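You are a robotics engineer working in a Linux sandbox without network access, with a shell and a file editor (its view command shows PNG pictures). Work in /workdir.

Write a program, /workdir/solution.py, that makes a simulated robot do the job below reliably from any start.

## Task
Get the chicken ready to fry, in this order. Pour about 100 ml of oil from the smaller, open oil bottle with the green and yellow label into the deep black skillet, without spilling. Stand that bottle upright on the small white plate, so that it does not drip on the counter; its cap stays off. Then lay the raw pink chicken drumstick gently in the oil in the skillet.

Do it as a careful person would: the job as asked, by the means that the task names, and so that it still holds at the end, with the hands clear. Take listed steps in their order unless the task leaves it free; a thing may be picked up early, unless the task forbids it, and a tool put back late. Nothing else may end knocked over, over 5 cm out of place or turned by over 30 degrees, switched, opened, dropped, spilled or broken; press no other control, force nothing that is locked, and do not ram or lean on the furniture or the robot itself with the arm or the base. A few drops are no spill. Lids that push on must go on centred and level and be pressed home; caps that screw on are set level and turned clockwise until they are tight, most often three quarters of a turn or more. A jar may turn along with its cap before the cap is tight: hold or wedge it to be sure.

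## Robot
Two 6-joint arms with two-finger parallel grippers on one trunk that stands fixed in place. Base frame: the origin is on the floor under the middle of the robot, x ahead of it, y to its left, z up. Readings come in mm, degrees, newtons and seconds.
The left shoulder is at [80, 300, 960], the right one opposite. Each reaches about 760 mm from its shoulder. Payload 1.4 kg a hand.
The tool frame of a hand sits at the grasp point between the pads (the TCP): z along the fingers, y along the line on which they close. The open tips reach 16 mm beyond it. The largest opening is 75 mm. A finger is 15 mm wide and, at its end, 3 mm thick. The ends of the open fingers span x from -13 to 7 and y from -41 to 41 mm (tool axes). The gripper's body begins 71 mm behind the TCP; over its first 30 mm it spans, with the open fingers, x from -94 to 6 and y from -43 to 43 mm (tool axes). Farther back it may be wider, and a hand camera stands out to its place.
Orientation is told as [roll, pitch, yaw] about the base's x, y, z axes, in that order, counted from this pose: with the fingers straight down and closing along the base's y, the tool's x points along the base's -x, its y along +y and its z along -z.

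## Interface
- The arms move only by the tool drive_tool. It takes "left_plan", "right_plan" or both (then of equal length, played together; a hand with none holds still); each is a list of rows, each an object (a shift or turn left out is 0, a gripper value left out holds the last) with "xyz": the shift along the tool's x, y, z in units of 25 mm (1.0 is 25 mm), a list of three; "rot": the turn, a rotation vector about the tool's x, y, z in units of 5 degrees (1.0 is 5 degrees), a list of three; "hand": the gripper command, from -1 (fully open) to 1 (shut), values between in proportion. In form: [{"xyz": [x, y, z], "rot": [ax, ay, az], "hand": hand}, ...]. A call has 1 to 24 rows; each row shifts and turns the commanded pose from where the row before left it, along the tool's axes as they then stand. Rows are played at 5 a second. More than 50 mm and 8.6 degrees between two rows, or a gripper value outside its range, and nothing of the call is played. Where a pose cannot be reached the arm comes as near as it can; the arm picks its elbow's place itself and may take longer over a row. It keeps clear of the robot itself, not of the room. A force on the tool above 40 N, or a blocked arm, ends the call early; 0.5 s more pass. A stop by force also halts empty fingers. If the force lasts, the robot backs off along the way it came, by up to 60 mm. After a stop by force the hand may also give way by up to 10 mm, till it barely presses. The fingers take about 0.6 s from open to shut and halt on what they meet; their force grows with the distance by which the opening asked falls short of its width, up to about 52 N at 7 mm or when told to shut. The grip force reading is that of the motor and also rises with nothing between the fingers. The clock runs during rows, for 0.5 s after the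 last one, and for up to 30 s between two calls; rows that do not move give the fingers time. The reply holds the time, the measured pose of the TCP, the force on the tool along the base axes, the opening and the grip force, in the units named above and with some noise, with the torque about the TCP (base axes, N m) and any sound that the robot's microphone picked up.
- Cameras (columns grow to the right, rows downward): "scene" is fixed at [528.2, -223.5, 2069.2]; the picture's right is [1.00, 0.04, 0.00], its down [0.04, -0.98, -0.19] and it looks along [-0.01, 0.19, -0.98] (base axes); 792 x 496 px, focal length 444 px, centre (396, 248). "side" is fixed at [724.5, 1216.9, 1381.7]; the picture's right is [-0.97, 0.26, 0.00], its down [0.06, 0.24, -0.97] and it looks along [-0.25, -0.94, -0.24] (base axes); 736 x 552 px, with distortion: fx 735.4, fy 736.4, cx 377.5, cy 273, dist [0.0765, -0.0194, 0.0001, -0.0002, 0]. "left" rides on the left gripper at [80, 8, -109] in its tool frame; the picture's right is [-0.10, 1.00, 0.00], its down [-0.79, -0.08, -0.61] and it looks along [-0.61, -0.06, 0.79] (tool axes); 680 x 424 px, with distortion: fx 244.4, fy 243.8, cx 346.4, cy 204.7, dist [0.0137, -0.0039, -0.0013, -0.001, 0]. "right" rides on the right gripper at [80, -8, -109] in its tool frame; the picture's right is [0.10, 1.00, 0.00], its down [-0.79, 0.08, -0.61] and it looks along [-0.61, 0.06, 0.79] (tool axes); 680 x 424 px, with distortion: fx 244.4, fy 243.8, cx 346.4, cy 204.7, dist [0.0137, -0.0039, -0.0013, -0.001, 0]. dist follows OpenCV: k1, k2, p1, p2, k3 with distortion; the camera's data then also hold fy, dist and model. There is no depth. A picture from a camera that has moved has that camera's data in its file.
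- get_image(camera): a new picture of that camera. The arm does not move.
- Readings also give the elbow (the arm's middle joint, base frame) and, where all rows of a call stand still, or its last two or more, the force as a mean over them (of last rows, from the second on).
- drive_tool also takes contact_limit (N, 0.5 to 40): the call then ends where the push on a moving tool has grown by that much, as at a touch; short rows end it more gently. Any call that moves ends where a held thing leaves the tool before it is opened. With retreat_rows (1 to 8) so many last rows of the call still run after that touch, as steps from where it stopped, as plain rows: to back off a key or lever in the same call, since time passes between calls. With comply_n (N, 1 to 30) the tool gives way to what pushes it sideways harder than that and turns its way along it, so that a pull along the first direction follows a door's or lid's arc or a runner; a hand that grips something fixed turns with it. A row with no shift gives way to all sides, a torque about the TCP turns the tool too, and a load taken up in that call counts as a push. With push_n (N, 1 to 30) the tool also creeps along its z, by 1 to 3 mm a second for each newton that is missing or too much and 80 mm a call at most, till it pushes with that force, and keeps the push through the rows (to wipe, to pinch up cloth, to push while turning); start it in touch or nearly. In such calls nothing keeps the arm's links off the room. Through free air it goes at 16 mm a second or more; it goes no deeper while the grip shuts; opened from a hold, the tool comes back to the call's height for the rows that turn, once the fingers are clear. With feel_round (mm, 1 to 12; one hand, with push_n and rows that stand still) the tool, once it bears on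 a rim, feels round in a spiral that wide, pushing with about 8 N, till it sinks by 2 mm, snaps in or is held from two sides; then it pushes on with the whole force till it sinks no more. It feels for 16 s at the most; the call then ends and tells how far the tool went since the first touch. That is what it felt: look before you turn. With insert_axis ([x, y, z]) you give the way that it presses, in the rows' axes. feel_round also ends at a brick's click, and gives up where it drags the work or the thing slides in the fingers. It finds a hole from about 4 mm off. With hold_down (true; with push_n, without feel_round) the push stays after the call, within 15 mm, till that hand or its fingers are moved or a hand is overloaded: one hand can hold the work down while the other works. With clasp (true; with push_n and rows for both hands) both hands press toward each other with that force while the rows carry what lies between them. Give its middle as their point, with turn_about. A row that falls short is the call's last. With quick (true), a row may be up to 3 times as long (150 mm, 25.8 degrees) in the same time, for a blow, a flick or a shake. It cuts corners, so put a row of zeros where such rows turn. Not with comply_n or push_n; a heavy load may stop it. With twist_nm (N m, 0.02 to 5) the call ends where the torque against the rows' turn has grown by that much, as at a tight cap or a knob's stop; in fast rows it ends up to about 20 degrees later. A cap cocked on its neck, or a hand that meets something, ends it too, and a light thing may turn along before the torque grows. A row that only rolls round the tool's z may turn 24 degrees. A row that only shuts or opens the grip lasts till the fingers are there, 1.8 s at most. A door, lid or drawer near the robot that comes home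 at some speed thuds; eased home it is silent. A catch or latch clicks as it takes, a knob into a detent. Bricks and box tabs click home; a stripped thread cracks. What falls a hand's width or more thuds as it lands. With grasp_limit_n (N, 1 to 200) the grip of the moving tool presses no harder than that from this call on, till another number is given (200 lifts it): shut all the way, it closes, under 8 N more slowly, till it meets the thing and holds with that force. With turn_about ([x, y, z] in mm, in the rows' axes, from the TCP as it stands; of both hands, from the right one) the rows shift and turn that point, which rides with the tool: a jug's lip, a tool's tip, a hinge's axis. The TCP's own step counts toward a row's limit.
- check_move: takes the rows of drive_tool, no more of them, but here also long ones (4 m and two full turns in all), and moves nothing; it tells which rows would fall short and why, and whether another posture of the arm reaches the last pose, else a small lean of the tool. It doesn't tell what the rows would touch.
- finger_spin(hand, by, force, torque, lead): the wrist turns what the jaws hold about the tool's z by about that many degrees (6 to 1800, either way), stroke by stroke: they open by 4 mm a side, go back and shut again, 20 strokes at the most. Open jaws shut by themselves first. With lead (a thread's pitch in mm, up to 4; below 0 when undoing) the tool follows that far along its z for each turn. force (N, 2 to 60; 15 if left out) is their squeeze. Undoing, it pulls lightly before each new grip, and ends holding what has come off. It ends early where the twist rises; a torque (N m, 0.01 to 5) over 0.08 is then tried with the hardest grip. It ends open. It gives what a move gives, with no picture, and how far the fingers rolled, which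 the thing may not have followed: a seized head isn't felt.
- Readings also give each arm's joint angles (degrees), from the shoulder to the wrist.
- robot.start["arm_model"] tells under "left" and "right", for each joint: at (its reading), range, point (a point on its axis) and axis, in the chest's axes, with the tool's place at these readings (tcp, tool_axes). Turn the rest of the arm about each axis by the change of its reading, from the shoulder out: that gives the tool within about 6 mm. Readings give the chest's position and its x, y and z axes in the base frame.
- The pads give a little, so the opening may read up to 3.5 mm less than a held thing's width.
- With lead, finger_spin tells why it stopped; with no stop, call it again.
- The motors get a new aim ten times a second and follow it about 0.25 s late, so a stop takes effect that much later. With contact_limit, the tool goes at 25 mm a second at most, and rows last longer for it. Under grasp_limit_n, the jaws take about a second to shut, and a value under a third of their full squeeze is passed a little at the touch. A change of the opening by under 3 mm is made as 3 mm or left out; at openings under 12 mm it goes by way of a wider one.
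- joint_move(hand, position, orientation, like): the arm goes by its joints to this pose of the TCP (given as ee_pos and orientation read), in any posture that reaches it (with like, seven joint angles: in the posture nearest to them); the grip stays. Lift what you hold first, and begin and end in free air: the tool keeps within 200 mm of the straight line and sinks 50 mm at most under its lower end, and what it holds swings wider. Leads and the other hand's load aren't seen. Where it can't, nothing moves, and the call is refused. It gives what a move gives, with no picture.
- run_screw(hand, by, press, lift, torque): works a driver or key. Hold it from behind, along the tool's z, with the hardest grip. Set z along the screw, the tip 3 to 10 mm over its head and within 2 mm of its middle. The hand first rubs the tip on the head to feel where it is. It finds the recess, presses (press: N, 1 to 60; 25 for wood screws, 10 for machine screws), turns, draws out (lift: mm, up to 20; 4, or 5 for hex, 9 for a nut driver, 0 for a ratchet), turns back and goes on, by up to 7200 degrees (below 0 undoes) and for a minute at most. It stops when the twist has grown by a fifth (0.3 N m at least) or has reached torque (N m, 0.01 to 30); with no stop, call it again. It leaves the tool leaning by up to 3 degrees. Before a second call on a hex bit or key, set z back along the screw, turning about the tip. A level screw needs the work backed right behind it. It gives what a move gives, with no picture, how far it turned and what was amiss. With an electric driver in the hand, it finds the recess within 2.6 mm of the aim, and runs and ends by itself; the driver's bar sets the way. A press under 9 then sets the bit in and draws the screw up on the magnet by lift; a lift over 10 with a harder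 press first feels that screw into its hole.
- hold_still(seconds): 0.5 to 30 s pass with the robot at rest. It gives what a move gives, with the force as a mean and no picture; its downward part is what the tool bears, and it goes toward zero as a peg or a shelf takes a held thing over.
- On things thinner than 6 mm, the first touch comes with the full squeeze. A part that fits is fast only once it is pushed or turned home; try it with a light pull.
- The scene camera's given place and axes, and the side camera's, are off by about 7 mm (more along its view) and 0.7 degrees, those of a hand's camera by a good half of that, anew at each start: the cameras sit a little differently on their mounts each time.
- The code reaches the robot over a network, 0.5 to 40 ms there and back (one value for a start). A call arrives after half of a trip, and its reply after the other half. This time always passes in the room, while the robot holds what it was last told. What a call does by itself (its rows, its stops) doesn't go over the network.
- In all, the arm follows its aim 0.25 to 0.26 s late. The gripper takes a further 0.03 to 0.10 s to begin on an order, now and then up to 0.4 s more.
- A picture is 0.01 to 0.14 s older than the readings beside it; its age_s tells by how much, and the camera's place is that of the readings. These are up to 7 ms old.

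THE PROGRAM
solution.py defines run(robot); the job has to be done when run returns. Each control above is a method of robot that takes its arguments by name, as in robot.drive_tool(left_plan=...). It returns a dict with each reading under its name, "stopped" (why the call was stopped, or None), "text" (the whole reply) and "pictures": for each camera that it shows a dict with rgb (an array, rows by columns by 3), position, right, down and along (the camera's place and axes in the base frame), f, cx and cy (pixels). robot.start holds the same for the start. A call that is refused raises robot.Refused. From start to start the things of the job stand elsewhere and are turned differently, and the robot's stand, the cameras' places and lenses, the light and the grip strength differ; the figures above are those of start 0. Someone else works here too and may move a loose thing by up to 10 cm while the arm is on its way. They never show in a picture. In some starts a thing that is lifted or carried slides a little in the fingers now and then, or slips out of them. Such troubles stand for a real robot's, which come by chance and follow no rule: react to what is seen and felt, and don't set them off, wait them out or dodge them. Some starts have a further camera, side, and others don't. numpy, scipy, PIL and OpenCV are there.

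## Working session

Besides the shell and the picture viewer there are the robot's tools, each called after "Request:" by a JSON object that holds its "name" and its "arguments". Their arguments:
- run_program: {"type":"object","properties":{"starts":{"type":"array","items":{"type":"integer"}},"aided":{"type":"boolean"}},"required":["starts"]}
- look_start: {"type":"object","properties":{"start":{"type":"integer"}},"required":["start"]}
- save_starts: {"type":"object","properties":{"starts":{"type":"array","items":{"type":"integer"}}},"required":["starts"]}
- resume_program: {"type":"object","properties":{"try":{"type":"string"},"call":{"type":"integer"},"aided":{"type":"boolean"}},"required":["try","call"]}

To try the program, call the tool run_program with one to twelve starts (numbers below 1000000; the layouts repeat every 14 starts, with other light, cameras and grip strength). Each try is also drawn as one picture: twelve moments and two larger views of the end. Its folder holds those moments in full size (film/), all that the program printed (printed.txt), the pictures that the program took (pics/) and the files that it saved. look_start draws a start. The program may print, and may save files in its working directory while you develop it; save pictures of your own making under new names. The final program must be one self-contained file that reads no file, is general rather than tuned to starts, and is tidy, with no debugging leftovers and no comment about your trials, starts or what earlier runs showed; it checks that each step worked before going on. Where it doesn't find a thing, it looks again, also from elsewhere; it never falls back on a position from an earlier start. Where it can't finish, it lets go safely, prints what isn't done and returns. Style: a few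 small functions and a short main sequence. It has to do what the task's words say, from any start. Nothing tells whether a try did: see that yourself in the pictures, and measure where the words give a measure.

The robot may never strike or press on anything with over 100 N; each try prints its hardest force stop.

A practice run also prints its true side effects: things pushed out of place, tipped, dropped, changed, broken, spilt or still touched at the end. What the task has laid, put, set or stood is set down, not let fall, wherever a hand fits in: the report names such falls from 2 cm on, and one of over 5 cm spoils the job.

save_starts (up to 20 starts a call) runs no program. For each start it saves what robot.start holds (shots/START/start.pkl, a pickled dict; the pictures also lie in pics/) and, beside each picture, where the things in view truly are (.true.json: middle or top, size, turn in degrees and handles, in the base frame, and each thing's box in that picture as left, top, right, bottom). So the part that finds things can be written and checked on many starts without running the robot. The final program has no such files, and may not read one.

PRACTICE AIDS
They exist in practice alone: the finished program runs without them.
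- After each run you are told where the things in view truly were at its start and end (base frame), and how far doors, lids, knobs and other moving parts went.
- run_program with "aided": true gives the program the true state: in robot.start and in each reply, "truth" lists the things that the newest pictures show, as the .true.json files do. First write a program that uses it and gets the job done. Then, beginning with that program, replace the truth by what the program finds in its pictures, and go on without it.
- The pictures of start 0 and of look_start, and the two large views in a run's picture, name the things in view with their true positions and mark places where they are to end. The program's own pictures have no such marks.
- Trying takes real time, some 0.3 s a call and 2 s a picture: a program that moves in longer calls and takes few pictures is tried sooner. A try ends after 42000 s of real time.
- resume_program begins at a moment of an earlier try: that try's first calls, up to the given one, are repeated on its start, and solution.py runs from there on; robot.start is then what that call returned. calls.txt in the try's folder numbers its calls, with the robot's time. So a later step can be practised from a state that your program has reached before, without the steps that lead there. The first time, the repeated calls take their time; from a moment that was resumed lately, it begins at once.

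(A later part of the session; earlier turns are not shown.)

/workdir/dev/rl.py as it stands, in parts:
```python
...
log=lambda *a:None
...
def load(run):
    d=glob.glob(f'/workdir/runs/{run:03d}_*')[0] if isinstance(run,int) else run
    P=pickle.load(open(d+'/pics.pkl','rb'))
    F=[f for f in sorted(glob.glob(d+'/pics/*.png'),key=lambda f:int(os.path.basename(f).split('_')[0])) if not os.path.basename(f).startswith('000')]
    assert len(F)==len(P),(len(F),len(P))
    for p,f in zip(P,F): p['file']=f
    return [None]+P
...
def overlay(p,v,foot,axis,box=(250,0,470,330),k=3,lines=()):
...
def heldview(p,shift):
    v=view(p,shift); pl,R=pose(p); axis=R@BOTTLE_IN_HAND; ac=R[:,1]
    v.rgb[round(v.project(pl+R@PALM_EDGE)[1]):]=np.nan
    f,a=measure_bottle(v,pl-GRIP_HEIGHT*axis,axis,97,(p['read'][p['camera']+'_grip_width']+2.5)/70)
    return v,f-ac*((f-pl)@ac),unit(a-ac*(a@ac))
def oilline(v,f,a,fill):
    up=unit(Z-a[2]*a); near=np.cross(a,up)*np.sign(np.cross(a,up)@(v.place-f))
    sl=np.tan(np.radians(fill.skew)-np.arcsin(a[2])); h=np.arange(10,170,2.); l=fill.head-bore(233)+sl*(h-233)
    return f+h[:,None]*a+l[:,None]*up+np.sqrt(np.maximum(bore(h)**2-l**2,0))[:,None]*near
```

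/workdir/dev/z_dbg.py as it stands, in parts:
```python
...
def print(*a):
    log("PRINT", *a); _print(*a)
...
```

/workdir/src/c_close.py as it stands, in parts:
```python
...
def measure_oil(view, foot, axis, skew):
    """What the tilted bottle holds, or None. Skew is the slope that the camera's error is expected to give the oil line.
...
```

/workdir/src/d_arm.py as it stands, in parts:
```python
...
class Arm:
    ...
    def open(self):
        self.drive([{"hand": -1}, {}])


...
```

```bash
cd /workdir && cat src/d_arm.py
```

```text
# ---------------------------------------------------------------- the arms

# Joints: base yaw, shoulder, elbow and wrist pitch (each from the line of the link before), wrist yaw, roll.
JOINT_LOW, JOINT_HIGH = np.array([[-140, -84, 22, -85, -85, -114], [140, 114, 158, 85, 85, 114]])
SHOULDER_OUT, UPPER_ARM, FOREARM, WRIST_LINK = 20, 264, 252.2, 74
WRIST_TO_TCP = np.array([44, 0, 166.3])
TUCKED = np.array([0, -58, 116, 47, 0, 0.0])

# Balls (x, y, z, radius) in tool axes that cover the open hand; the first FINGER_BALLS are the fingers' ends.
HAND_BALLS = np.array([(x, y * sign, z, radius) for x, y, z, radius in
                       [(-1, 39, 9, 7), (-6, 42, -10, 12), (-5, 50, -35, 12), (-32, 42, -35, 12),
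                        (-5, 54, -62, 14), (-40, 48, -65, 16), (-78, 42, -70, 16), (-10, 20, -75, 18)]
                       for sign in (-1, 1)]
                      + [(-76, 0, -92, 20), (-44, 0, -110, 33), (-44, 0, -140, 33), (-44, 0, -170, 42),
                         (86, 0, -126, 21), (55, 0, -126, 13), (25, 0, -126, 13)], float)
FINGER_BALLS = 4
BALL_RADII = np.r_[HAND_BALLS[:, 3], 36, 38, 36, 36, 36, 45]


def segment_distance(points, start, end):
    along = np.clip((points - start) @ (end - start) / np.sum((end - start) ** 2), 0, 1)
    return np.linalg.norm(points - start - along[..., None] * (end - start), axis=-1)


def eased(count):
    return (1 - np.cos(np.pi * np.arange(1, count + 1) / count)) / 2


class Arm:
    """One arm. Its soft joints leave the pose that is read apart from the aim that was commanded."""

    def __init__(self, robot, name):
        self.robot, self.name = robot, name
        self.side = 1 if name == "left" else -1
        self.base = np.array([60, 300 * self.side, 960.0])
        self.camera_shift = None
        self.read(robot.start)
        self.aim = self.pose

    def read(self, reply):
        self.place = np.array(reply[self.name + "_ee_pos"])
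        self.axes = Rotation.from_euler("xyz", reply[self.name + "_orientation"], degrees=True).as_matrix() @ FINGERS_DOWN
        self.pose = self.place, self.axes
        self.opening = reply[self.name + "_grip_width"]

    def joints_for(self, places, axes):
        """Joint angles for any number of poses; a pose beyond reach gets an elbow below its range."""
        wrist = places - axes @ WRIST_TO_TCP - self.base
        yaw = np.arctan2(wrist[..., 1], wrist[..., 0])
        out = circle(np.degrees(yaw))
        ahead, aside = (np.einsum("...i,...ij->...j", v, axes) for v in (out, np.cross(Z, out)))
        pitch = (np.arctan2(ahead[..., 2], axes[..., 2, 2]) + 1) % (2 * np.pi) - 1
        reach = apart(wrist, 0) - SHOULDER_OUT - WRIST_LINK * np.sin(pitch)
        rise = wrist[..., 2] - WRIST_LINK * np.cos(pitch)
        cosine = (reach ** 2 + rise ** 2 - UPPER_ARM ** 2 - FOREARM ** 2) / (2 * UPPER_ARM * FOREARM)
        elbow = np.arccos(np.clip(cosine, -1, 1)) - np.maximum(cosine - 1, 0)
        shoulder = np.arctan2(reach, rise) - np.arctan2(FOREARM * np.sin(elbow), UPPER_ARM + FOREARM * np.cos(elbow))
        return np.degrees(np.stack([yaw, shoulder, elbow, pitch - shoulder - elbow,
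                                    np.arcsin(np.clip(-aside[..., 2], -1, 1)), np.arctan2(aside[..., 0], aside[..., 1])], -1))

    def posture(self, joints):
        """TCP places, tool axes and the middles of the covering balls for rows of joint angles."""
        yaw, pitches = joints[:, 0], np.cumsum(joints[:, 1:4], axis=1)
        upper, fore, link = (Rotation.from_euler("ZY", np.c_[yaw, p], degrees=True).as_matrix() for p in pitches.T)
        axes = link @ Rotation.from_euler("XZ", joints[:, 4:], degrees=True).as_matrix()
        elbow = self.base + SHOULDER_OUT * circle(yaw) + upper @ Z * UPPER_ARM
        wrist = elbow + fore @ Z * FOREARM + link @ Z * WRIST_LINK
        places = wrist + axes @ WRIST_TO_TCP
        hand = places[:, None] + HAND_BALLS[:, :3] @ axes.transpose(0, 2, 1)
        links = [wrist - link @ X * 55] + [elbow + fore @ (Z * FOREARM * t - X * 15) for t in np.linspace(1, 0, 5)]
        return places, axes, np.concatenate([hand, np.stack(links, axis=1)], axis=1)

    def drawn_in(self, place, axes, elbow=JOINT_LOW[2] - 5):
        """The pose, brought as much nearer as leaves the elbow bent: a stretched arm misreads forces and may lock."""
        places = place - np.outer(range(300), circle(heading(place - self.base)))
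        return places[np.argmax(self.joints_for(places, axes)[:, 2] > elbow)], axes

    def balls(self):
        return self.posture(self.joints_for(*self.pose)[None])[2][0]

    def look(self):
        view = View(self.robot.get_image(camera=self.name)["pictures"][self.name])
        if self.camera_shift is None and self.opening > 74:
            self.camera_shift = camera_shift(view, self.pose)
        if self.camera_shift is not None:
            view.place += self.axes @ self.camera_shift
        return view

    def wait(self, seconds):
        self.read(self.robot.hold_still(seconds=seconds))

    def drive(self, rows, **options):
        reply = self.robot.drive_tool(**{self.name + "_plan": rows}, **options)
        self.read(reply)
        if reply["stopped"]:
            self.aim = self.pose
            raise Again(f"the {self.name} arm was stopped: {reply['stopped']}")

    def command(self, aims):
        for first in range(0, len(aims), 24):
            rows = []
            for place, axes in itertools.starmap(self.drawn_in, aims[first:first + 24]):
                rows.append({"xyz": ((place - self.aim[0]) @ self.aim[1] / 25).tolist(),
                             "rot": (turn_vector(self.aim[1].T @ axes) / 5).tolist()})
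                self.aim = place, axes
            self.drive(rows)

    def glide(self, place, axes, speed=120):
        """Take the aim to a pose, on an arc round the arm's base, at no more than speed mm a second."""
        start, start_axes = self.aim
        sweep = heading(place - self.base) - heading(start - self.base)
        shift = turn(-Z * sweep) @ (place - self.base) - (start - self.base)
        twist = turn_vector(turn(-Z * sweep) @ axes @ start_axes.T)
        rows = max(8 * np.linalg.norm(place - start), 27 * (np.linalg.norm(twist) + abs(sweep))) / speed
        self.command([(self.base + turn(Z * sweep * t) @ (start - self.base + shift * t),
                       turn(Z * sweep * t) @ turn(twist * t) @ start_axes) for t in eased(int(rows) + 1)])

    def move(self, place, axes, speed=120, within=None):
        """Bring the pose that is read to the one given, making up for the sag; with within, correct it that closely."""
        for _ in range(4):
            self.glide(self.aim[0] + place - self.place, self.aim[1] @ self.axes.T @ axes, speed)
            if within is None or (np.linalg.norm(place - self.place) < within
                                  and np.linalg.norm(turn_vector(axes @ self.axes.T)) < 1 + within / 8):
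                return
            if np.linalg.norm(self.aim[0] - self.place) > 90:
                raise Again(f"the {self.name} arm does not follow")

    def close(self, force):
        self.drive([{"hand": 1}] + [{}] * 4, grasp_limit_n=force)

    def open(self):
        self.drive([{"hand": -1}, {}])


class Room:
    """Where the things are, as the scene camera last showed them, and how near the arms come to them."""

    def __init__(self, robot):
        self.robot = robot
        self.arms = [Arm(robot, "right"), Arm(robot, "left")]
        first = View(robot.start["pictures"]["scene"])
        self.seen = {name: thing for name, find in FINDERS.items() if (thing := find(first))}
        self.shift = np.zeros(3)

    def __getitem__(self, name):
        """The place of a thing, corrected by what a hand has last learnt about the scene camera's error."""
        return self.seen[name].place + self.shift

    def view(self, camera="scene"):
        return View(self.robot.get_image(camera=camera)["pictures"][camera])

    def watch(self, *names):
        """Look again, and begin the step anew if one of these things shows up elsewhere."""
        view, moved = self.view(), []
        for name in names:
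            thing = FINDERS[name](view, self.seen[name].place)
            log("watch", name, thing and thing.place - self.seen[name].place)  #dbg
            if thing and apart(thing.place, self.seen[name].place) > 18:
                self.seen[name] = thing
                moved.append(name)
        if moved:
            raise Again(f"the {' and the '.join(moved)} moved")
        return view

    def clearance(self, arm, joints, floor=40, reaching=None):
        """For rows of joint angles, the least gap between the arm and all but what its fingers are reaching for."""
        balls = arm.posture(joints)[2]
        other = next(a for a in self.arms if a is not arm).balls()[FINGER_BALLS::2]
        elbow = balls[:, -1:]
        own = np.min([np.linalg.norm(balls - arm.base - (elbow - arm.base) * t, axis=2) for t in (-0.15, 0, 0.3, 0.6)], axis=0)
        own[:, len(HAND_BALLS):] = np.inf
        ground = balls[..., 2] - COUNTER_Z - floor
        if reaching:
            ground[:, :2 * FINGER_BALLS] = np.inf
        gaps = [ground, own - 35, apart(balls, X * -20) - 40,
                (np.linalg.norm(balls[:, :, None] - other, axis=3) - BALL_RADII[FINGER_BALLS::2]).min(axis=2) - 20]
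        if "skillet" in self.seen:
            skillet, handle = self["skillet"], self.seen["skillet"].way
            section = np.stack([apart(balls, skillet), balls[..., 2] - COUNTER_Z], axis=-1)
            wall = np.array([[SKILLET_FLOOR_RADIUS, 0], [SKILLET_RADIUS, SKILLET_HEIGHT]])
            gaps += [segment_distance(section, *wall),
                     segment_distance(balls, skillet + 140 * handle + 60 * Z, skillet + 320 * handle + 84 * Z) - 13]
        if "bottle" in self.seen and reaching != "bottle":
            gaps.append(segment_distance(balls, self["bottle"], self["bottle"] + 210 * Z) - BOTTLE_RADIUS)
        return (np.min(gaps, axis=0) - BALL_RADII).min(axis=1)

    def ease(self, arm, courses, **options):
        """For each list of poses, how much room it leaves to the things around and the joints' ends; under 0 is none."""
        places, axes = (np.array([[pose[i] for pose in course] for course in courses]) for i in (0, 1))
        joints = arm.joints_for(places, axes).reshape(-1, 6)
        slack = 2 * np.minimum(joints - JOINT_LOW, JOINT_HIGH - joints).min(axis=1)
        slack += 10 * (slack > 0)
        return np.minimum(slack, self.clearance(arm, joints, **options)).reshape(len(courses), -1).min(axis=1)

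    def route(self, arm, goal):
        """Rows of joint angles that lead to the goal, straight or bowed so as to keep clear of things."""
        start = arm.joints_for(*arm.pose)
        low, high = np.minimum(JOINT_LOW, start), np.maximum(JOINT_HIGH, start)

        def bowed(bow, t):
            return np.clip(start + np.outer(t, goal - start) + np.outer(4 * t * (1 - t), bow), low, high)

        def cost(bow):
            joints = bowed(bow, np.linspace(0, 1, 24))
            behind = np.abs(arm.joints_for(*arm.posture(joints)[:2]) - joints).max() > 1
            return (np.maximum(45 - self.clearance(arm, joints, floor), 0) ** 2).sum() + bow @ bow / 4 + 1e6 * behind

        floor = min(40, (arm.balls()[:, 2] - BALL_RADII).min() - COUNTER_Z - 15)
        bows = np.random.default_rng(0).normal(size=(120, 6)) * np.linspace(0, 25, 120)[:, None]
        bow = min(bows, key=cost)
        for count in itertools.count(2):
            joints = bowed(bow, np.r_[0, eased(count)])
            places, axes, _ = arm.posture(joints)
            if (np.linalg.norm(np.diff(places, axis=0), axis=1).max() < 35
                    and np.linalg.norm(turn_vector(axes[1:] @ axes[:-1].transpose(0, 2, 1)), axis=1).max() < 7):
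                gaps = self.clearance(arm, joints, floor)
                if gaps.min() < min(0, gaps[0] - 3):
                    raise Again(f"no clear way for the {arm.name} arm")
                return list(zip(places, axes))

    def travel(self, arm, goal, watching=()):
        """Take the empty hand to these joint angles, with an eye on the things named."""
        poses = self.route(arm, goal)
        if np.linalg.norm(arm.aim[0] - arm.place) > 20:
            arm.aim = arm.pose
        arm.glide(*poses[0])
        leg = []
        for pose in poses[1:]:
            leg.append(pose)
            if pose is poses[-1] or (watching and np.linalg.norm(pose[0] - arm.place) > 110):
                arm.command(leg)
                leg = []
                if watching:
                    self.watch(*watching)
        if np.linalg.norm(poses[-1][0] - arm.place) > 25:
            raise Again(f"the {arm.name} arm did not arrive")

    def park(self, arm, outward=10):
        """Tuck the arm in, out of the scene camera's way."""
        if arm.place[2] < COUNTER_Z + 80:
            arm.move(arm.place * (X + Y) + Z * (COUNTER_Z + 95), arm.axes)
        self.travel(arm, TUCKED + np.eye(6)[0] * outward * arm.side)

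    def survey(self, *names):
        """Find these things afresh, if need be with the arms turned elsewhere and through the other cameras."""
        missing = list(names)
        for outward in (None, 60, -20):
            if outward is not None:
                for arm in self.arms:
                    self.park(arm, outward)
            view = self.view()
            for name in list(missing):
                thing = FINDERS[name](view)
                if thing:
                    self.seen[name] = thing
                    missing.remove(name)
            if not missing:
                return
        raise Unfinished(f"cannot find the {' and the '.join(missing)}")
```

```bash
cd /workdir && cat src/e_job.py
```

```text
# ---------------------------------------------------------------- steps that both things share

def attempt(step, *arguments, times=5):
    for _ in range(times):
        try:
            return step(*arguments)
        except Again as trouble:
            print(f"{step.__name__}: {trouble}")
    raise Unfinished(f"{step.__name__} failed {times} times")


def choose(room, arms, options, course, liking, plenty=30, **clearance):
    """The arm and option whose course(arm, *option), a list of poses, is roomy and best liked."""
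    ease = np.array([room.ease(arm, [course(arm, *option) for option in options], **clearance) for arm in arms])
    merit = np.where(ease > 0, np.minimum(ease, plenty) + [liking(*option) for option in options] + ease / 100, -np.inf)
    best_arm, best_option = np.unravel_index(np.argmax(merit), merit.shape)
    if ease[best_arm, best_option] <= 0:
        raise Unfinished(f"no arm has room for the {course.__name__}")
    log(course.__name__, arms[best_arm].name, options[best_option], ease[best_arm, best_option])  #dbg
    return arms[best_arm], options[best_option]


def set_down(arm, place, axes):
    """Let the counter take over what the hand holds, which is to touch down near this pose."""
    arm.move(place + 18 * Z, axes, speed=70, within=5)
    arm.glide(place - 4 * Z, axes, speed=25)
    for _ in range(9):
        height = arm.place[2]
        log("down", arm.place - place, arm.aim[0] - place)  #dbg
        if height - arm.aim[0][2] > 12:
            break
        arm.glide(arm.aim[0] - 5 * Z, axes, speed=20)
        if height - arm.place[2] < 2 and arm.place[2] - arm.aim[0][2] > 7:
            break
    else:
        raise Again("nothing bears the load")
    arm.glide(arm.place - 2 * Z, arm.axes, speed=30)


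# ---------------------------------------------------------------- the oil

GRIP_HEIGHT, GRIP_DIP, GRIP_FORCE = 109, 20, 16
STAND_OFF, CARRY_LIFT, SAG = 105, 110, 25
BOTTLE_IN_HAND = hand_axes(0, GRIP_DIP).T @ Z
PALM_EDGE = np.array([6, 0, -59.0])


def level_way(axes):
    return unit(axes[:, 2] * (X + Y))


def choose_side_grip(room, arms, foot, slack=(0,)):
    """The arm, the spot and the tool axes with which to grip an upright bottle whose foot is at, or slack short of, foot."""
    def spot(arm, short):
        return foot - short * circle(heading(foot - arm.base))

    def grip_on_the_bottle(arm, swing, short):
        axes = hand_axes(heading(foot - arm.base) + swing, GRIP_DIP)
        return [(spot(arm, short) + Z * (GRIP_HEIGHT + up) - level_way(axes) * back, axes)
                for back, up in [(STAND_OFF, 25), (60, 8), (30, 8), (0, 8), (0, SAG + 15)]]

    options = list(itertools.product(range(-60, 61, 5), slack))
    arm, (swing, short) = choose(room, arms, options, grip_on_the_bottle, lambda swing, short: -abs(swing) / 6 - short / 2,
                                 floor=5, reaching="bottle")
    return arm, spot(arm, short), hand_axes(heading(foot - arm.base) + swing, GRIP_DIP)


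class Oil:
    """The bottle's part of the job."""

    def __init__(self, room):
        self.room = room
        self.arm = None
        self.first_ml, self.poured_ml, self.skew = None, 0, 0

    def face(self, foot, axes):
        """Look at the standing bottle: its foot as the arm reads it, and the hand's pose square round its body."""
        seen = measure_bottle(self.arm.look(), foot, Z)
        if seen is None or seen[1][2] < np.cos(np.radians(12)):
            raise Again("the hand camera shows no upright bottle")
        foot, axis = seen
        log("face", foot, axis * 100, self.arm.place, self.arm.camera_shift)  #dbg
        return foot, (foot + GRIP_HEIGHT * axis, turn(np.degrees(np.cross(Z, axis))) @ axes)

    def take(self):
        room = self.room
        if self.arm:
            self.withdraw()
        room.survey("skillet", "plate", "bottle")
        arm, foot, axes = choose_side_grip(room, room.arms, room["bottle"])
        way = level_way(axes)
        room.travel(arm, arm.joints_for(foot + Z * (GRIP_HEIGHT + 35) - way * STAND_OFF, axes), ("bottle", "skillet"))
        self.arm = arm
        first, (place, square) = self.face(foot, axes)
        if apart(first, foot) > 55:
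            raise Again("the bottle is not where it stood")
        room.shift = (first - room.seen["bottle"].place) * (X + Y)
        for back in (60, 36, 34, 32, 30):
            arm.move(place - way * back, square, speed=70, within=3)
            foot, (place, square) = self.face(first, axes)
            if apart(foot, first) > 20:
                raise Again("the bottle moved")
            if back < 40 and abs((place - arm.place) @ square[:, 1]) < 1:
                break
        arm.move(place - way * 4, square, speed=35, within=3)
        arm.close(GRIP_FORCE)
        log("closed", arm.opening, arm.place - place)  #dbg
        if not 55 < arm.opening < 72:
            raise Again("the fingers missed the bottle")
        self.level = turn(-Z * heading(way)) @ square
        self.counter_z = foot[2]
        del room.seen["bottle"]
        self.lift(unit((foot - room["skillet"]) * (X + Y)) * 10)
        self.held()

    def upright(self, yaw):
        return turn(Z * yaw) @ self.level

    def in_reach(self, place, axes):
        return self.arm.drawn_in(place + SAG * Z, axes, JOINT_LOW[2] + 8)[0] - SAG * Z, axes

    def lift(self, shift=0):
        arm = self.arm
        place = arm.place * (X + Y) + Z * (self.counter_z + GRIP_HEIGHT + CARRY_LIFT) + shift
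        arm.move(*self.in_reach(place, self.upright(heading(arm.axes[:, 2]))), speed=80, within=10)

    def held(self):
        """A picture of the bottle in the hand, its foot and its axis, which lies midway between the fingers."""
        arm = self.arm
        for _ in range(3):
            axis, across, view = arm.axes @ BOTTLE_IN_HAND, arm.axes[:, 1], arm.look()
            view.rgb[round(view.project(arm.place + arm.axes @ PALM_EDGE)[1]):] = np.nan
            seen = measure_bottle(view, arm.place - GRIP_HEIGHT * axis, axis, GRIP_HEIGHT - 12, (arm.opening + 2.5) / 2 / BOTTLE_RADIUS)
            log("held", seen and ((seen[0] + GRIP_HEIGHT * seen[1] - arm.place) @ arm.axes, seen[1] @ arm.axes * 100, np.degrees(np.arccos(seen[1][2]))), arm.opening, arm.place)  #dbg
            if seen and arm.opening > 55:
                foot, axis = seen
                return view, foot - across * ((foot - arm.place) @ across), unit(axis - across * (axis @ across))
        raise Unfinished("the bottle is not in the hand")

    def gauge(self):
        for _ in range(4):
            fill = measure_oil(*self.held(), self.skew)
            log("fill", fill)  #dbg
            if fill:
                self.skew = fill.skew
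                return fill
        raise Unfinished("cannot see the oil in the bottle")

    def plan_pour(self):
        """The hand's pose for each tilt, with the mouth coming down over the skillet and the camera under the oil line."""
        skillet = self.room["skillet"]

        def pose(tilt, side, swing, short, height):
            yaw = heading(skillet - self.arm.base) + swing
            toward = side * circle(yaw + 90)
            place = skillet - toward * (BOTTLE_HEIGHT - GRIP_HEIGHT + 15) - circle(yaw) * short
            place = place + Z * np.interp(tilt, (35, 75), (GRIP_HEIGHT + CARRY_LIFT, height))
            axes = turn(np.cross(Z, toward) * tilt) @ hand_axes(yaw - 12.5 * side + 3.3 * self.arm.side, GRIP_DIP)
            return self.in_reach(place, axes) if tilt < 60 else (place, axes)

        def pouring(_, *option):
            poses = [pose(tilt, *option) for tilt in (0, 35, 68, 75, 85, 100)]
            return poses + [(place + SAG * Z, axes) for place, axes in poses[::2]]

        def liking(side, swing, short, height):
            return -abs(swing) / 12 - short / 5 - height / 2.5 - apart(pose(0, side, swing, short, height)[0], self.arm.place) / 50

        options = list(itertools.product((1, -1), range(-50, 51, 10), (0, 20, 40), range(150, 201, 10)))
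        option = choose(self.room, [self.arm], options, pouring, liking, plenty=22, floor=25)[1]
        return lambda tilt: (pose(tilt, *option)[0] + Z * (self.counter_z - COUNTER_Z), pose(tilt, *option)[1])

    def carry_to_skillet(self):
        tilted = self.plan_pour()
        self.arm.move(*tilted(0), within=10)
        self.room.watch("skillet")
        return tilted

    def tip(self, by, speed=30):
        self.tilt += by
        self.arm.move(*self.tilted(self.tilt), speed=speed)

    def bring_to_lip(self):
        """Tip the bottle till the oil stands just under its lip, and learn on the way how much there is."""
        fills = []
        while sum(fill.head > -15 for fill in fills) < 3:
            self.tip(np.clip((-10 - fills[-1].head) / 2.8, 0, 4) if fills else 0)
            self.arm.wait(1)
            fills.append(self.gauge())
        return np.mean([fill.ml for fill in fills[-5:]]), fills[-1].head

    def let_run(self, head):
        """Keep a thin stream going, and cut it off so that what still runs out makes up the measure."""
        left = [self.first_ml - self.poured_ml] * 4
        while np.polyval(np.polyfit(range(-3, 1), left[-4:], 1), 1.3) > self.first_ml - OIL_ML:
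            if self.tilt > 105:
                raise Unfinished("the oil does not run")
            self.tip(np.clip((5 - head) / 3, 0.25, 3), speed=45)
            ml, head, _ = self.gauge()
            left.append(ml)
            self.poured_ml = self.first_ml - ml
        self.tip(-7, speed=70)

    def pour(self):
        self.tilted = attempt(self.carry_to_skillet)
        try:
            for self.tilt in (35, 68):
                self.arm.move(*self.tilted(self.tilt), within=10)
            while True:
                ml, head = self.bring_to_lip()
                self.first_ml = self.first_ml or ml
                self.poured_ml = self.first_ml - ml
                if self.poured_ml > OIL_ML - 12:
                    break
                self.let_run(head)
        finally:
            for tilt in (68, 35, 0):
                self.arm.move(*self.tilted(tilt))

    def carry_to_plate(self):
        room, arm = self.room, self.arm
        self.lift()
        _, spot, axes = choose_side_grip(room, [arm], room["plate"] + PLATE_FLOOR * Z, (0, 10, 20))
        arm.move(*self.in_reach(spot * (X + Y) + Z * arm.place[2], self.upright(heading(axes[:, 2]))), within=10)
        room.watch("plate", "skillet")
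        return spot, axes

    def stand_on_plate(self):
        room, arm = self.room, self.arm
        spot, axes = attempt(self.carry_to_plate)
        _, foot, axis = self.held()
        righting = turn(np.degrees(np.cross(axis, self.upright(heading(axes[:, 2])) @ BOTTLE_IN_HAND)))
        spot = spot + Z * (self.counter_z - COUNTER_Z)
        set_down(arm, spot + righting @ (arm.place - foot), righting @ arm.axes)
        arm.open()
        foot, (place, square) = self.face(spot, axes)
        arm.move(arm.place + square[:, 1] * ((place - arm.place) @ square[:, 1]), arm.axes)
        room.seen["bottle"] = Thing(room.seen["plate"].place)
        self.withdraw()
        room.survey("bottle", "plate")
        log("bottle off centre", room["bottle"] - room["plate"])  #dbg

    def withdraw(self):
        arm = self.arm
        arm.open()
        arm.move(arm.place - level_way(arm.axes) * 40 + Z * 4, arm.axes, speed=40)
        arm.move(arm.place - level_way(arm.axes) * 55 + Z * 25, arm.axes)
        self.arm = None
        self.room.park(arm)


# ---------------------------------------------------------------- the chicken

MEAT_FORCE, MEAT_LIFT, BALANCE = 12, 100, 12
FAR_LOOK, NEAR_LOOK = np.array([[-25, 0, -95], [-30, 0, -45]])


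def meat_axes(yaw, dip, lean):
    return turn(circle(yaw) * lean) @ hand_axes(yaw, dip)


class Chicken:
    """The drumstick's part of the job."""

    def __init__(self, room):
        self.room = room
        self.arm = None

    def plan_laying(self, arm, dip, lean, bone):
        """The roomiest pose at which the drumstick, with its bone turned so far from the hand's yaw, lies in the skillet."""
        skillet, poses, merits = self.room["skillet"], [], []
        out = heading(skillet - arm.base)
        for swing in range(-90, 91, 15):
            axes = meat_axes(out + swing, dip, lean)
            for ahead, aside in itertools.product(range(-60, 61, 15), (-30, 0, 30)):
                place = skillet + turn(Z * out) @ [ahead, aside, DRUMSTICK_MIDDLE]
                ends = apart(place + np.outer((-50, 82), circle(out + swing + bone)), skillet).max()
                if ends < SKILLET_FLOOR_RADIUS - 10:
                    poses.append((place, axes))
                    merits.append(SKILLET_FLOOR_RADIUS + 5 - ends)
        ease = self.room.ease(arm, [[(place + Z * up, axes) for up in (0, 25, 50, 75)] for place, axes in poses],
                              floor=0, reaching="drumstick")
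        merits = np.minimum(ease, merits) + np.array(merits) / 20
        return merits.max(), poses[np.argmax(merits)]

    def plan_grip(self):
        room = self.room
        yaw = heading(room.seen["drumstick"].way)
        place = room["drumstick"] + DRUMSTICK_MIDDLE * Z + BALANCE * circle(yaw)
        options = list(itertools.product(range(40, 91, 5), (0, -12, 12, -24, 24), (0, 180)))
        grips = []
        for arm in room.arms:
            ease = room.ease(arm, [[(place + shift, axes) for shift in (0, axes @ NEAR_LOOK, axes @ FAR_LOOK, 70 * Z)]
                                   for axes in (meat_axes(yaw - bone, dip, lean) for dip, lean, bone in options)],
                             floor=20, reaching="drumstick")
            grips += [(min(e, 25) - abs(option[1]) / 2 + option[0] / 20, e, arm, option) for e, option in zip(ease, options) if e > 0]
        best = None
        for merit, ease, arm, option in sorted(grips, key=lambda grip: -grip[0]):
            if best and merit < best[0]:
                break
            laying = self.plan_laying(arm, *option)[0]
            merit -= max(0, min(ease, 25) - laying)
            if laying > 0 and (best is None or merit > best[0]):
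                best = merit, arm, option
        if best is None:
            raise Unfinished("no arm can bring the drumstick to the skillet")
        return best[1:]

    def sight(self, expected):
        """The drumstick's point of balance as the arm reads it, and its bone's heading."""
        view = self.arm.look()
        lower = Z * (expected[2] - COUNTER_Z - DRUMSTICK_MIDDLE)
        view.place -= lower
        thing = find_drumstick(view, expected)
        if thing is None or apart(thing.place, expected) > 60:
            raise Again("the hand camera does not show the drumstick where it lay")
        scale = np.clip(DRUMSTICK_WIDTH / thing.width, 0.8, 1.2)
        guess = view.place + (thing.place + Z * DRUMSTICK_MIDDLE - view.place) * scale
        meat = measure_meat(view, guess, heading(thing.way))
        log("sight", thing.place, heading(thing.way), thing.width, guess + lower, meat is not None and meat + lower, self.arm.place)  #dbg
        return (guess if meat is None else meat) + lower + BALANCE * thing.way, heading(thing.way)

    def take(self):
        room = self.room
        if self.arm:
            self.withdraw()
        room.survey("skillet", "drumstick")
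        arm, self.grip = self.plan_grip()
        log("meat grip", arm.name, self.grip)  #dbg
        dip, lean, bone = self.grip
        place, axes = room["drumstick"] + DRUMSTICK_MIDDLE * Z, meat_axes(heading(room.seen["drumstick"].way) - bone, dip, lean)
        self.arm = arm
        room.travel(arm, arm.joints_for(place + axes @ FAR_LOOK, axes))
        place, yaw = self.sight(place)
        axes = meat_axes(yaw - bone, dip, lean)
        arm.move(place + axes @ NEAR_LOOK, axes, speed=80, within=6)
        place, yaw = self.sight(place)
        axes = meat_axes(yaw - bone, dip, lean)
        room.shift = (place - BALANCE * circle(yaw) - room.seen["drumstick"].place) * (X + Y)
        place = place + Z * (2 + abs(lean) / 4)
        arm.move(place + 14 * Z, axes, speed=60, within=5)
        arm.move(place, axes, speed=40)
        arm.close(MEAT_FORCE)
        self.height = arm.place[2]
        self.check_grip()
        arm.move(*arm.drawn_in(arm.place + Z * MEAT_LIFT, axes, JOINT_LOW[2] + 5), speed=80, within=8)
        self.check_grip()

    def check_grip(self):
        log("grip", self.arm.opening, self.arm.place); self.arm.look()  #dbg
        if not 25 < self.arm.opening < 62:
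            raise Again("the drumstick is not in the fingers")

    def carry_to_skillet(self):
        place, axes = self.plan_laying(self.arm, *self.grip)[1]
        place = place * (X + Y) + Z * self.height
        self.arm.move(place + Z * MEAT_LIFT, axes, within=6)
        self.room.watch("skillet")
        return place, axes

    def lay(self):
        self.take()
        set_down(self.arm, *attempt(self.carry_to_skillet))
        self.withdraw()
        self.room.survey("skillet", "drumstick")
        log("drumstick off centre", self.room["drumstick"] - self.room["skillet"])  #dbg

    def withdraw(self):
        arm = self.arm
        arm.open()
        if arm.place[2] < COUNTER_Z + 100:
            arm.move(arm.place * (X + Y) + Z * (COUNTER_Z + DRUMSTICK_MIDDLE + MEAT_LIFT), arm.axes, speed=70)
        self.arm = None
        self.room.park(arm)


def run(robot):
    room = Room(robot)
    for arm in room.arms:
        room.park(arm)
    oil, chicken = Oil(room), Chicken(room)
    attempt(oil.take)
    oil.pour()
    print("poured %.0f of %.0f" % (oil.poured_ml, oil.first_ml))
    oil.stand_on_plate()
    attempt(chicken.lay)
```

```bash
cd /workdir && cat dev/z_dbg.py dev/rl.py dev/pl.sh dev/spill_tail.py dev/chicken_tail.py dev/mont.py; ls runs dev; ls runs/013_start10
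```

```text
_T = [0]
def _f(v):
    if isinstance(v, (tuple, list)): return "(" + " ".join(_f(x) for x in v) + ")"
    if isinstance(v, np.ndarray): return "[" + " ".join("%.1f" % x for x in v.ravel()) + "]"
    if isinstance(v, (float, np.floating)): return "%.1f" % v
    return str(v)
_LOG = []
def log(*a):
    _LOG.append("%6.1f p%d " % (_T[0], len(_PICS)) + " ".join(_f(x) for x in a))
_print = print
def print(*a):
    log("PRINT", *a); _print(*a)
_PICS = []
class _Spy:
    def __init__(s, r):
        s.r = r; s.start = r.start; s.Refused = r.Refused; s.last = r.start
    def __getattr__(s, n):
        def call(**k):
            rep = getattr(s.r, n)(**k)
            if n == "get_image":
                pic = {a: b for a, b in rep["pictures"][k["camera"]].items() if a != "rgb"}
                _PICS.append(dict(camera=k["camera"], pic=pic, truth=rep.get("truth"), read={a: b for a, b in s.last.items() if a not in ("pictures", "text", "truth", "arm_model")}))
            else:
                s.last = rep; _T[0] = rep.get("time", _T[0])
                extra = [l for l in rep["text"].splitlines() if any(w in l for w in ("sound", "reach", "stopped", "left the", "heard"))]
                if extra or rep["stopped"]: log("REPLY", rep["stopped"], *extra)
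            return rep
        return call
_run = run
def run(robot):
    import pickle, traceback
    try:
        _run(_Spy(robot))
    except Exception:
        log(traceback.format_exc()); _print(traceback.format_exc().splitlines()[-1])
    finally:
        open("log.txt", "w").write("\n".join(_LOG) + "\n")
        pickle.dump(_PICS, open("pics.pkl", "wb"))
"""helpers to replay pictures of runs"""
import pickle,glob,json,os,sys,time,types
exec(''.join(open(f).read() for f in sorted(glob.glob('/workdir/src/*.py'))))
log=lambda *a:None
np.set_printoptions(precision=1,suppress=True,linewidth=200)
def load(run):
    d=glob.glob(f'/workdir/runs/{run:03d}_*')[0] if isinstance(run,int) else run
    P=pickle.load(open(d+'/pics.pkl','rb'))
    F=[f for f in sorted(glob.glob(d+'/pics/*.png'),key=lambda f:int(os.path.basename(f).split('_')[0])) if not os.path.basename(f).startswith('000')]
    assert len(F)==len(P),(len(F),len(P))
    for p,f in zip(P,F): p['file']=f
    return [None]+P
def view(p,shift=None):
    v=View(dict(p['pic'],rgb=cv2.imread(p['file'])[...,::-1]))
    if shift is not None: v.place+=pose(p)[1]@np.array(shift)
    return v
def pose(p,name=None):
    n=name or p['camera']; r=p['read']
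    return np.array(r[n+'_ee_pos']),Rotation.from_euler('xyz',r[n+'_orientation'],degrees=True).as_matrix()@FINGERS_DOWN
def overlay(p,v,foot,axis,box=(250,0,470,330),k=3,lines=()):
    im=cv2.imread(p['file']); im=(255*(im/255.)**0.7).astype(np.uint8)
    im=cv2.resize(im[box[1]:box[3],box[0]:box[2]],None,fx=k,fy=k,interpolation=cv2.INTER_CUBIC)
    side=np.cross(axis,v.place-foot); fr=np.array([np.cross(unit(side),axis),unit(side),axis]); g=np.degrees(np.arccos(35/np.linalg.norm(side)))
    pts=[35*circle(a)+h*Z for a in (-g,g) for h in range(0,160,3)]+[35*circle(a)+h*Z for a in np.arange(-g,g,6) for h in (LABEL_FOOT,GREEN_TOP,LABEL_TOP)]
    def dots(P,c):
        for u in v.project(P):
            cv2.circle(im,(int(round((u[0]+.5-box[0])*k)),int(round((u[1]+.5-box[1])*k))),1,c,-1)
    dots(foot+np.array(pts)@fr,(0,0,255))
    for L in lines: dots(L,(255,0,0))
    return im
def heldview(p,shift):
    v=view(p,shift); pl,R=pose(p); axis=R@BOTTLE_IN_HAND; ac=R[:,1]
    v.rgb[round(v.project(pl+R@PALM_EDGE)[1]):]=np.nan
    f,a=measure_bottle(v,pl-GRIP_HEIGHT*axis,axis,97,(p['read'][p['camera']+'_grip_width']+2.5)/70)
    return v,f-ac*((f-pl)@ac),unit(a-ac*(a@ac))
def oilline(v,f,a,fill):
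    up=unit(Z-a[2]*a); near=np.cross(a,up)*np.sign(np.cross(a,up)@(v.place-f))
    sl=np.tan(np.radians(fill.skew)-np.arcsin(a[2])); h=np.arange(10,170,2.); l=fill.head-bore(233)+sl*(h-233)
    return f+h[:,None]*a+l[:,None]*up+np.sqrt(np.maximum(bore(h)**2-l**2,0))[:,None]*near
#!/bin/bash
for r in "$@"; do L=$(ls /workdir/runs/$(printf %03d $r)_*/log.txt); echo -n "$r: "; grep " fill " $L | sed 's/[()]//g' | awk '{printf "%.0f/%.0f ",$4,$5}'; echo; done
def _run(robot):
    room = Room(robot)
    for arm in room.arms:
        room.park(arm)
    oil = Oil(room)
    attempt(oil.take)
    room.seen["skillet"] = Thing(np.array([560, -240, 915.0]), X)
    room.watch = lambda *n: None
    oil.counter_z += 50
    oil.pour()
    print("poured", oil.first_ml, oil.poured_ml)
    oil.arm.wait(3)

def _run(robot):
    room = Room(robot)
    for arm in room.arms:
        room.park(arm)
    attempt(Chicken(room).lay)
import sys,cv2,numpy as np
# usage: mont.py out cols width files...   (file may end with :x0,y0,x1,y1 for a crop)
out,cols,w=sys.argv[1],int(sys.argv[2]),int(sys.argv[3])
ims=[]
for f in sys.argv[4:]:
    c=None
    if ':' in f: f,c=f.split(':'); c=list(map(int,c.split(',')))
    im=cv2.imread(f)
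    if c: im=im[c[1]:c[3],c[0]:c[2]]
    im=cv2.resize(im,(w,int(im.shape[0]*w/im.shape[1])),interpolation=cv2.INTER_AREA if w<im.shape[1] else cv2.INTER_CUBIC)
    p=f.split('/'); lab=(p[1]+' ' if len(p)>2 else '')+p[-1][:-4]
    cv2.putText(im,lab,(2,11),cv2.FONT_HERSHEY_SIMPLEX,0.38,(255,0,255),1)
    ims.append(im)
rows=[]
for i in range(0,len(ims),cols):
    r=ims[i:i+cols]; h=max(a.shape[0] for a in r)
    r=[np.pad(a,((0,h-a.shape[0]),(0,0),(0,0))) for a in r]
    r+= [np.zeros((h,w,3),np.uint8)]*(cols-len(r))
    rows.append(np.hstack(r))
cv2.imwrite(out,np.vstack(rows))
dev:
a.png
b.png
build.sh
cal_fingers.py
chicken_tail.py
crop.py
geo.py
kin.py
lib0.py
mc_meat.py
mont.py
pl.sh
rl.py
sc0.png
sc12.png
sc16.png
sc4.png
sc8.png
sides.png
spill_tail.py
summ.py
t1.py
t13.py
t2.py
t3.py
test_plan.py
test_scene.py
z_dbg.py

runs:
002_start5
003_start1
003_start8
004_start1
005_start1
008_start1
009_start1
010_start1
011_start1
012_start3
013_start0
013_start10
013_start11
013_start12
013_start13
013_start2
013_start4
013_start8
014_start10
014_start11
014_start12
calls.txt
film
film.png
log.txt
pics
pics.pkl
printed.txt
solution.py
```

```bash
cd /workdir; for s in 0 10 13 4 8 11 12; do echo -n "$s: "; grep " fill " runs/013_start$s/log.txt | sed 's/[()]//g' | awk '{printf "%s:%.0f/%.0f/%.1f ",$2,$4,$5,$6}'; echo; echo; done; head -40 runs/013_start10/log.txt
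```

```text
0: p12:327/-18/7.9 p13:335/-16/5.8 p14:344/-14/4.5 p15:354/-12/3.3 p16:360/-11/2.5 p17:359/-9/0.4 p18:371/-3/-0.4 p19:377/2/-0.7 p20:377/4/-1.1 p21:373/4/-1.4 p22:372/5/-1.6 p23:371/5/-1.6 p24:368/4/-1.6 p25:370/6/-1.4 p26:371/7/-1.5 p27:366/8/-1.3 p28:361/7/-1.4 p29:357/7/-1.5 p30:358/7/-1.6 p31:364/9/-1.6 p32:339/7/-1.6 p33:341/8/-1.6 p34:343/10/-1.1 p35:332/9/-1.2 p36:319/7/-1.7 p37:321/9/-1.7 p38:313/8/-1.8 p39:305/8/-1.8 p40:298/8/-1.7 p41:295/10/-1.2 p42:285/10/-1.1 p43:276/9/-1.4 p44:272/9/-1.6 p45:267/9/-1.4 p46:262/10/-1.3 p47:252/9/-1.4 p48:248/9/-1.5 p49:235/-8/-1.6 p50:238/-9/-1.7 p51:240/-9/-1.7 

10: p10:345/-20/5.9 p11:356/-17/3.6 p12:362/-14/2.3 p13:378/-13/-0.1 p14:381/-12/-0.3 p15:411/-12/-4.5 p16:394/-3/-3.3 p17:400/2/-4.2 p18:399/2/-5.0 p19:404/5/-4.7 p20:403/6/-4.5 p21:401/5/-4.9 p22:393/7/-4.9 p23:387/6/-4.7 p24:384/6/-4.8 p25:378/6/-4.6 p26:379/7/-4.7 p27:375/7/-4.8 p28:362/6/-4.8 p29:362/7/-4.7 p30:355/8/-4.6 p31:349/8/-4.4 p32:348/8/-4.4 p33:330/8/-4.5 p34:329/7/-4.8 p35:322/8/-4.7 p36:320/8/-4.7 p37:313/9/-4.6 p38:308/8/-4.7 p39:310/9/-4.5 p40:293/11/-4.0 p41:276/9/-3.9 p42:272/9/-4.2 p43:262/-9/-4.3 p44:267/-10/-4.6 p45:269/-9/-4.6 

13: p12:344/-16/7.8 p13:360/-14/5.7 p14:363/-12/5.4 p15:364/-12/5.1 p16:367/-6/3.5 p17:381/-2/1.9 p18:378/3/1.9 p19:387/5/1.7 p20:383/5/1.6 p21:377/5/1.7 p22:376/7/2.1 p23:373/6/1.9 p24:368/6/1.8 p25:363/6/1.7 p26:365/8/2.0 p27:356/8/1.9 p28:352/7/1.7 p29:340/6/1.5 p30:335/6/1.3 p31:330/6/1.4 p32:322/6/1.5 p33:317/7/1.6 p34:316/7/1.6 p35:308/7/1.4 p36:298/7/1.5 p37:288/7/1.5 p38:291/8/1.7 p39:274/9/2.0 p40:275/8/1.6 p41:258/7/1.8 p42:254/-10/1.8 p43:255/-10/1.6 p44:255/-10/1.6 

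4: p14:311/-29/4.4 p15:326/-23/2.2 p16:345/-17/0.1 p17:338/-12/-0.5 p18:339/-10/-0.4 p19:332/-10/-0.3 p20:344/-1/0.0 p21:340/3/-0.2 p22:334/3/-0.7 p23:336/4/-0.9 p24:324/4/-0.8 p25:326/5/-0.6 p26:323/5/-1.0 p27:315/5/-0.9 p28:308/4/-1.0 p29:304/5/-0.8 p30:294/6/-0.7 p31:287/6/-0.8 p32:282/5/-0.9 p33:275/7/-0.6 p34:267/6/-0.8 p35:261/6/-0.8 p36:258/7/-0.5 p37:246/6/-0.6 p38:243/6/-0.8 p39:233/-12/-0.7 p40:236/-11/-0.8 p41:235/-9/-0.7 

8: p12:293/-39/1.5 p13:300/-30/0.5 p14:296/-20/0.5 p15:288/-12/0.4 p16:285/-10/0.4 p17:287/-10/0.4 p18:285/-3/0.5 p19:289/6/1.1 p20:280/3/-0.4 p21:282/4/-0.1 p22:281/4/-0.4 p23:277/5/-0.2 p24:276/7/-0.1 p25:271/6/-0.3 p26:264/5/-0.4 p27:262/5/-0.5 p28:250/7/-0.3 p29:246/7/-0.3 p30:238/5/-0.7 p31:231/5/-0.6 p32:226/6/-0.4 p33:220/6/-0.3 p34:218/6/-0.5 p35:209/6/-0.6 p36:213/6/-0.8 p37:207/8/-0.4 p38:197/7/-0.8 p39:191/6/-0.8 p40:180/-9/0.1 p41:182/-9/0.0 p42:173/-10/0.1 

11: p9:290/-32/3.6 p10:283/-25/3.2 p11:258/-15/3.8 p12:262/-12/3.0 p13:261/-10/2.5 p14:253/-4/3.0 p15:237/2/2.7 p16:212/2/2.4 p17:185/2/2.3 p18:174/-16/2.7 p19:167/-13/2.5 p20:168/-9/2.4 p21:168/-9/2.4 

12: p10:346/-32/1.8 p11:345/-23/1.7 p12:318/-13/2.4 p13:320/-11/2.4 p14:320/-11/2.4 p15:322/-1/3.0 p16:321/3/2.8 p17:315/1/1.8 p18:314/6/2.1 p19:300/4/1.6 p20:296/4/1.8 p21:289/7/2.2 p22:277/4/1.6 p23:265/4/1.3 p24:256/4/1.8 p25:253/4/1.8 p26:246/4/1.5 p27:239/6/2.0 p28:226/5/1.7 p29:218/-12/2.3 p30:216/-12/2.2 p31:220/-8/1.9 

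  16.0 p1 grip_on_the_bottle right (0 0) 53.3
  19.2 p2 watch bottle [0.5 0.5 0.0]
  19.2 p2 watch skillet [0.0 0.0 0.0]
  20.5 p3 watch bottle [0.5 -1.0 0.0]
  20.5 p3 watch skillet [0.0 0.0 0.0]
  20.5 p4 met 95.2
  20.5 p4 face [426.9 -143.9 897.6] [7.1 -7.9 99.4] [339.0 -191.3 1061.0] [5.1 -2.4 -3.0]
  22.9 p5 met 96.4
  22.9 p5 face [428.6 -150.3 898.3] [9.4 -6.3 99.4] [379.2 -172.5 1007.2] [5.1 -2.4 -3.0]
  25.0 p6 met 95.8
  25.0 p6 face [427.5 -149.8 900.9] [10.0 -5.9 99.3] [405.5 -170.4 1005.5] [5.1 -2.4 -3.0]
  26.9 p7 met 91.6
  26.9 p7 face [427.4 -149.5 901.2] [9.5 -6.1 99.4] [407.3 -168.5 1010.5] [5.1 -2.4 -3.0]
  31.9 p7 closed 67.1 [-1.8 -0.7 2.0]
  35.8 p8 met 87.9
  35.8 p8 held ([2.2 -0.0 4.3] [-90.2 -1.0 -43.1] 6.2) 65.9 [430.6 -163.3 1104.2]
  35.8 p8 pouring right (-1 20 0 170) 22.7
  41.5 p9 watch skillet [2.5 0.0 0.0]
  48.4 p10 met 97.0
  48.4 p10 held ([2.1 0.6 4.1] [-90.6 -0.0 -42.4] 69.2) 65.9 [473.9 129.1 1073.6]
  48.4 p10 oil line 15.1 [27.0 146.0] 1.7
  48.4 p10 fill (344.8 -20.5 5.9)
  51.4 p11 met 96.2
  51.4 p11 held ([2.2 0.6 3.9] [-90.5 0.1 -42.6] 72.4) 65.9 [473.4 127.9 1073.8]
  51.4 p11 oil line 17.5 [27.0 146.0] 2.8
  51.4 p11 fill (355.5 -17.2 3.6)
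  54.2 p12 met 97.7
  54.2 p12 held ([2.1 0.6 3.9] [-90.4 0.1 -42.7] 74.7) 65.9 [472.5 128.2 1078.4]
  54.2 p12 oil line 12.7 [27.0 146.0] 3.5
  54.2 p12 fill (362.3 -13.9 2.3)
  57.0 p13 met 97.0
  57.0 p13 held ([2.0 0.4 4.2] [-90.4 0.0 -42.7] 76.8) 65.9 [473.0 128.6 1071.9]
  57.0 p13 oil line 12.9 [27.0 147.0] 4.9
  57.0 p13 fill (377.7 -13.4 -0.1)
  59.3 p14 met 97.7
  59.3 p14 held ([2.0 0.4 3.9] [-90.5 0.1 -42.6] 77.6) 65.9 [472.8 128.8 1071.4]
  59.3 p14 oil line 13.4 [27.0 146.0] 5.2
  59.3 p14 fill (380.8 -11.5 -0.3)
  60.4 p15 met 98.5
  60.4 p15 held ([1.7 0.4 3.8] [-90.4 -0.0 -42.8] 80.6) 65.9 [472.9 128.6 1072.0]
```

```bash
cd /workdir && cat > dev/t4.py <<'E'
import sys; sys.path.insert(0,'dev')
from rl import *
run=sys.argv[1]; ids=list(map(int,sys.argv[2].split(',')))
P=load('/workdir/runs/'+run)
sh=[l for l in open(f'/workdir/runs/{run}/log.txt') if ' face ' in l][0].split('[')[-1].strip(']\n').split(); sh=np.array(list(map(float,sh)))
ims=[]
for i in ids:
    v,f,a=heldview(P[i],sh); fill=measure_oil(v,f,a,0)
    print(i,fill,np.degrees(np.arccos(a[2])), 'cam-oil', v.place[2]-oilline(v,f,a,fill)[40][2])
    L=oilline(v,f,a,fill)
    ims.append(overlay(P[i],v,f,a,box=(260,0,450,340),k=3,lines=[L[::2]]))
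cv2.imwrite('dev/a.png',np.hstack(ims))
E
python3 dev/t4.py 013_start10 10,14,20
```

```text
10 Fill(ml=np.float64(343.74763116932905), head=np.float64(-20.63968098601225), skew=np.float64(5.9499999999999496)) 69.20991401438772 cam-oil -41.191504958993846
14 Fill(ml=np.float64(380.75427805541403), head=np.float64(-11.542374373134784), skew=np.float64(-0.30000000000002736)) 77.69452179355554 cam-oil -43.07865248767462
20 Fill(ml=np.float64(403.4902407641449), head=np.float64(5.7455092602955276), skew=np.float64(-4.400000000000013)) 88.3251774985711 cam-oil -41.25973243541853
```

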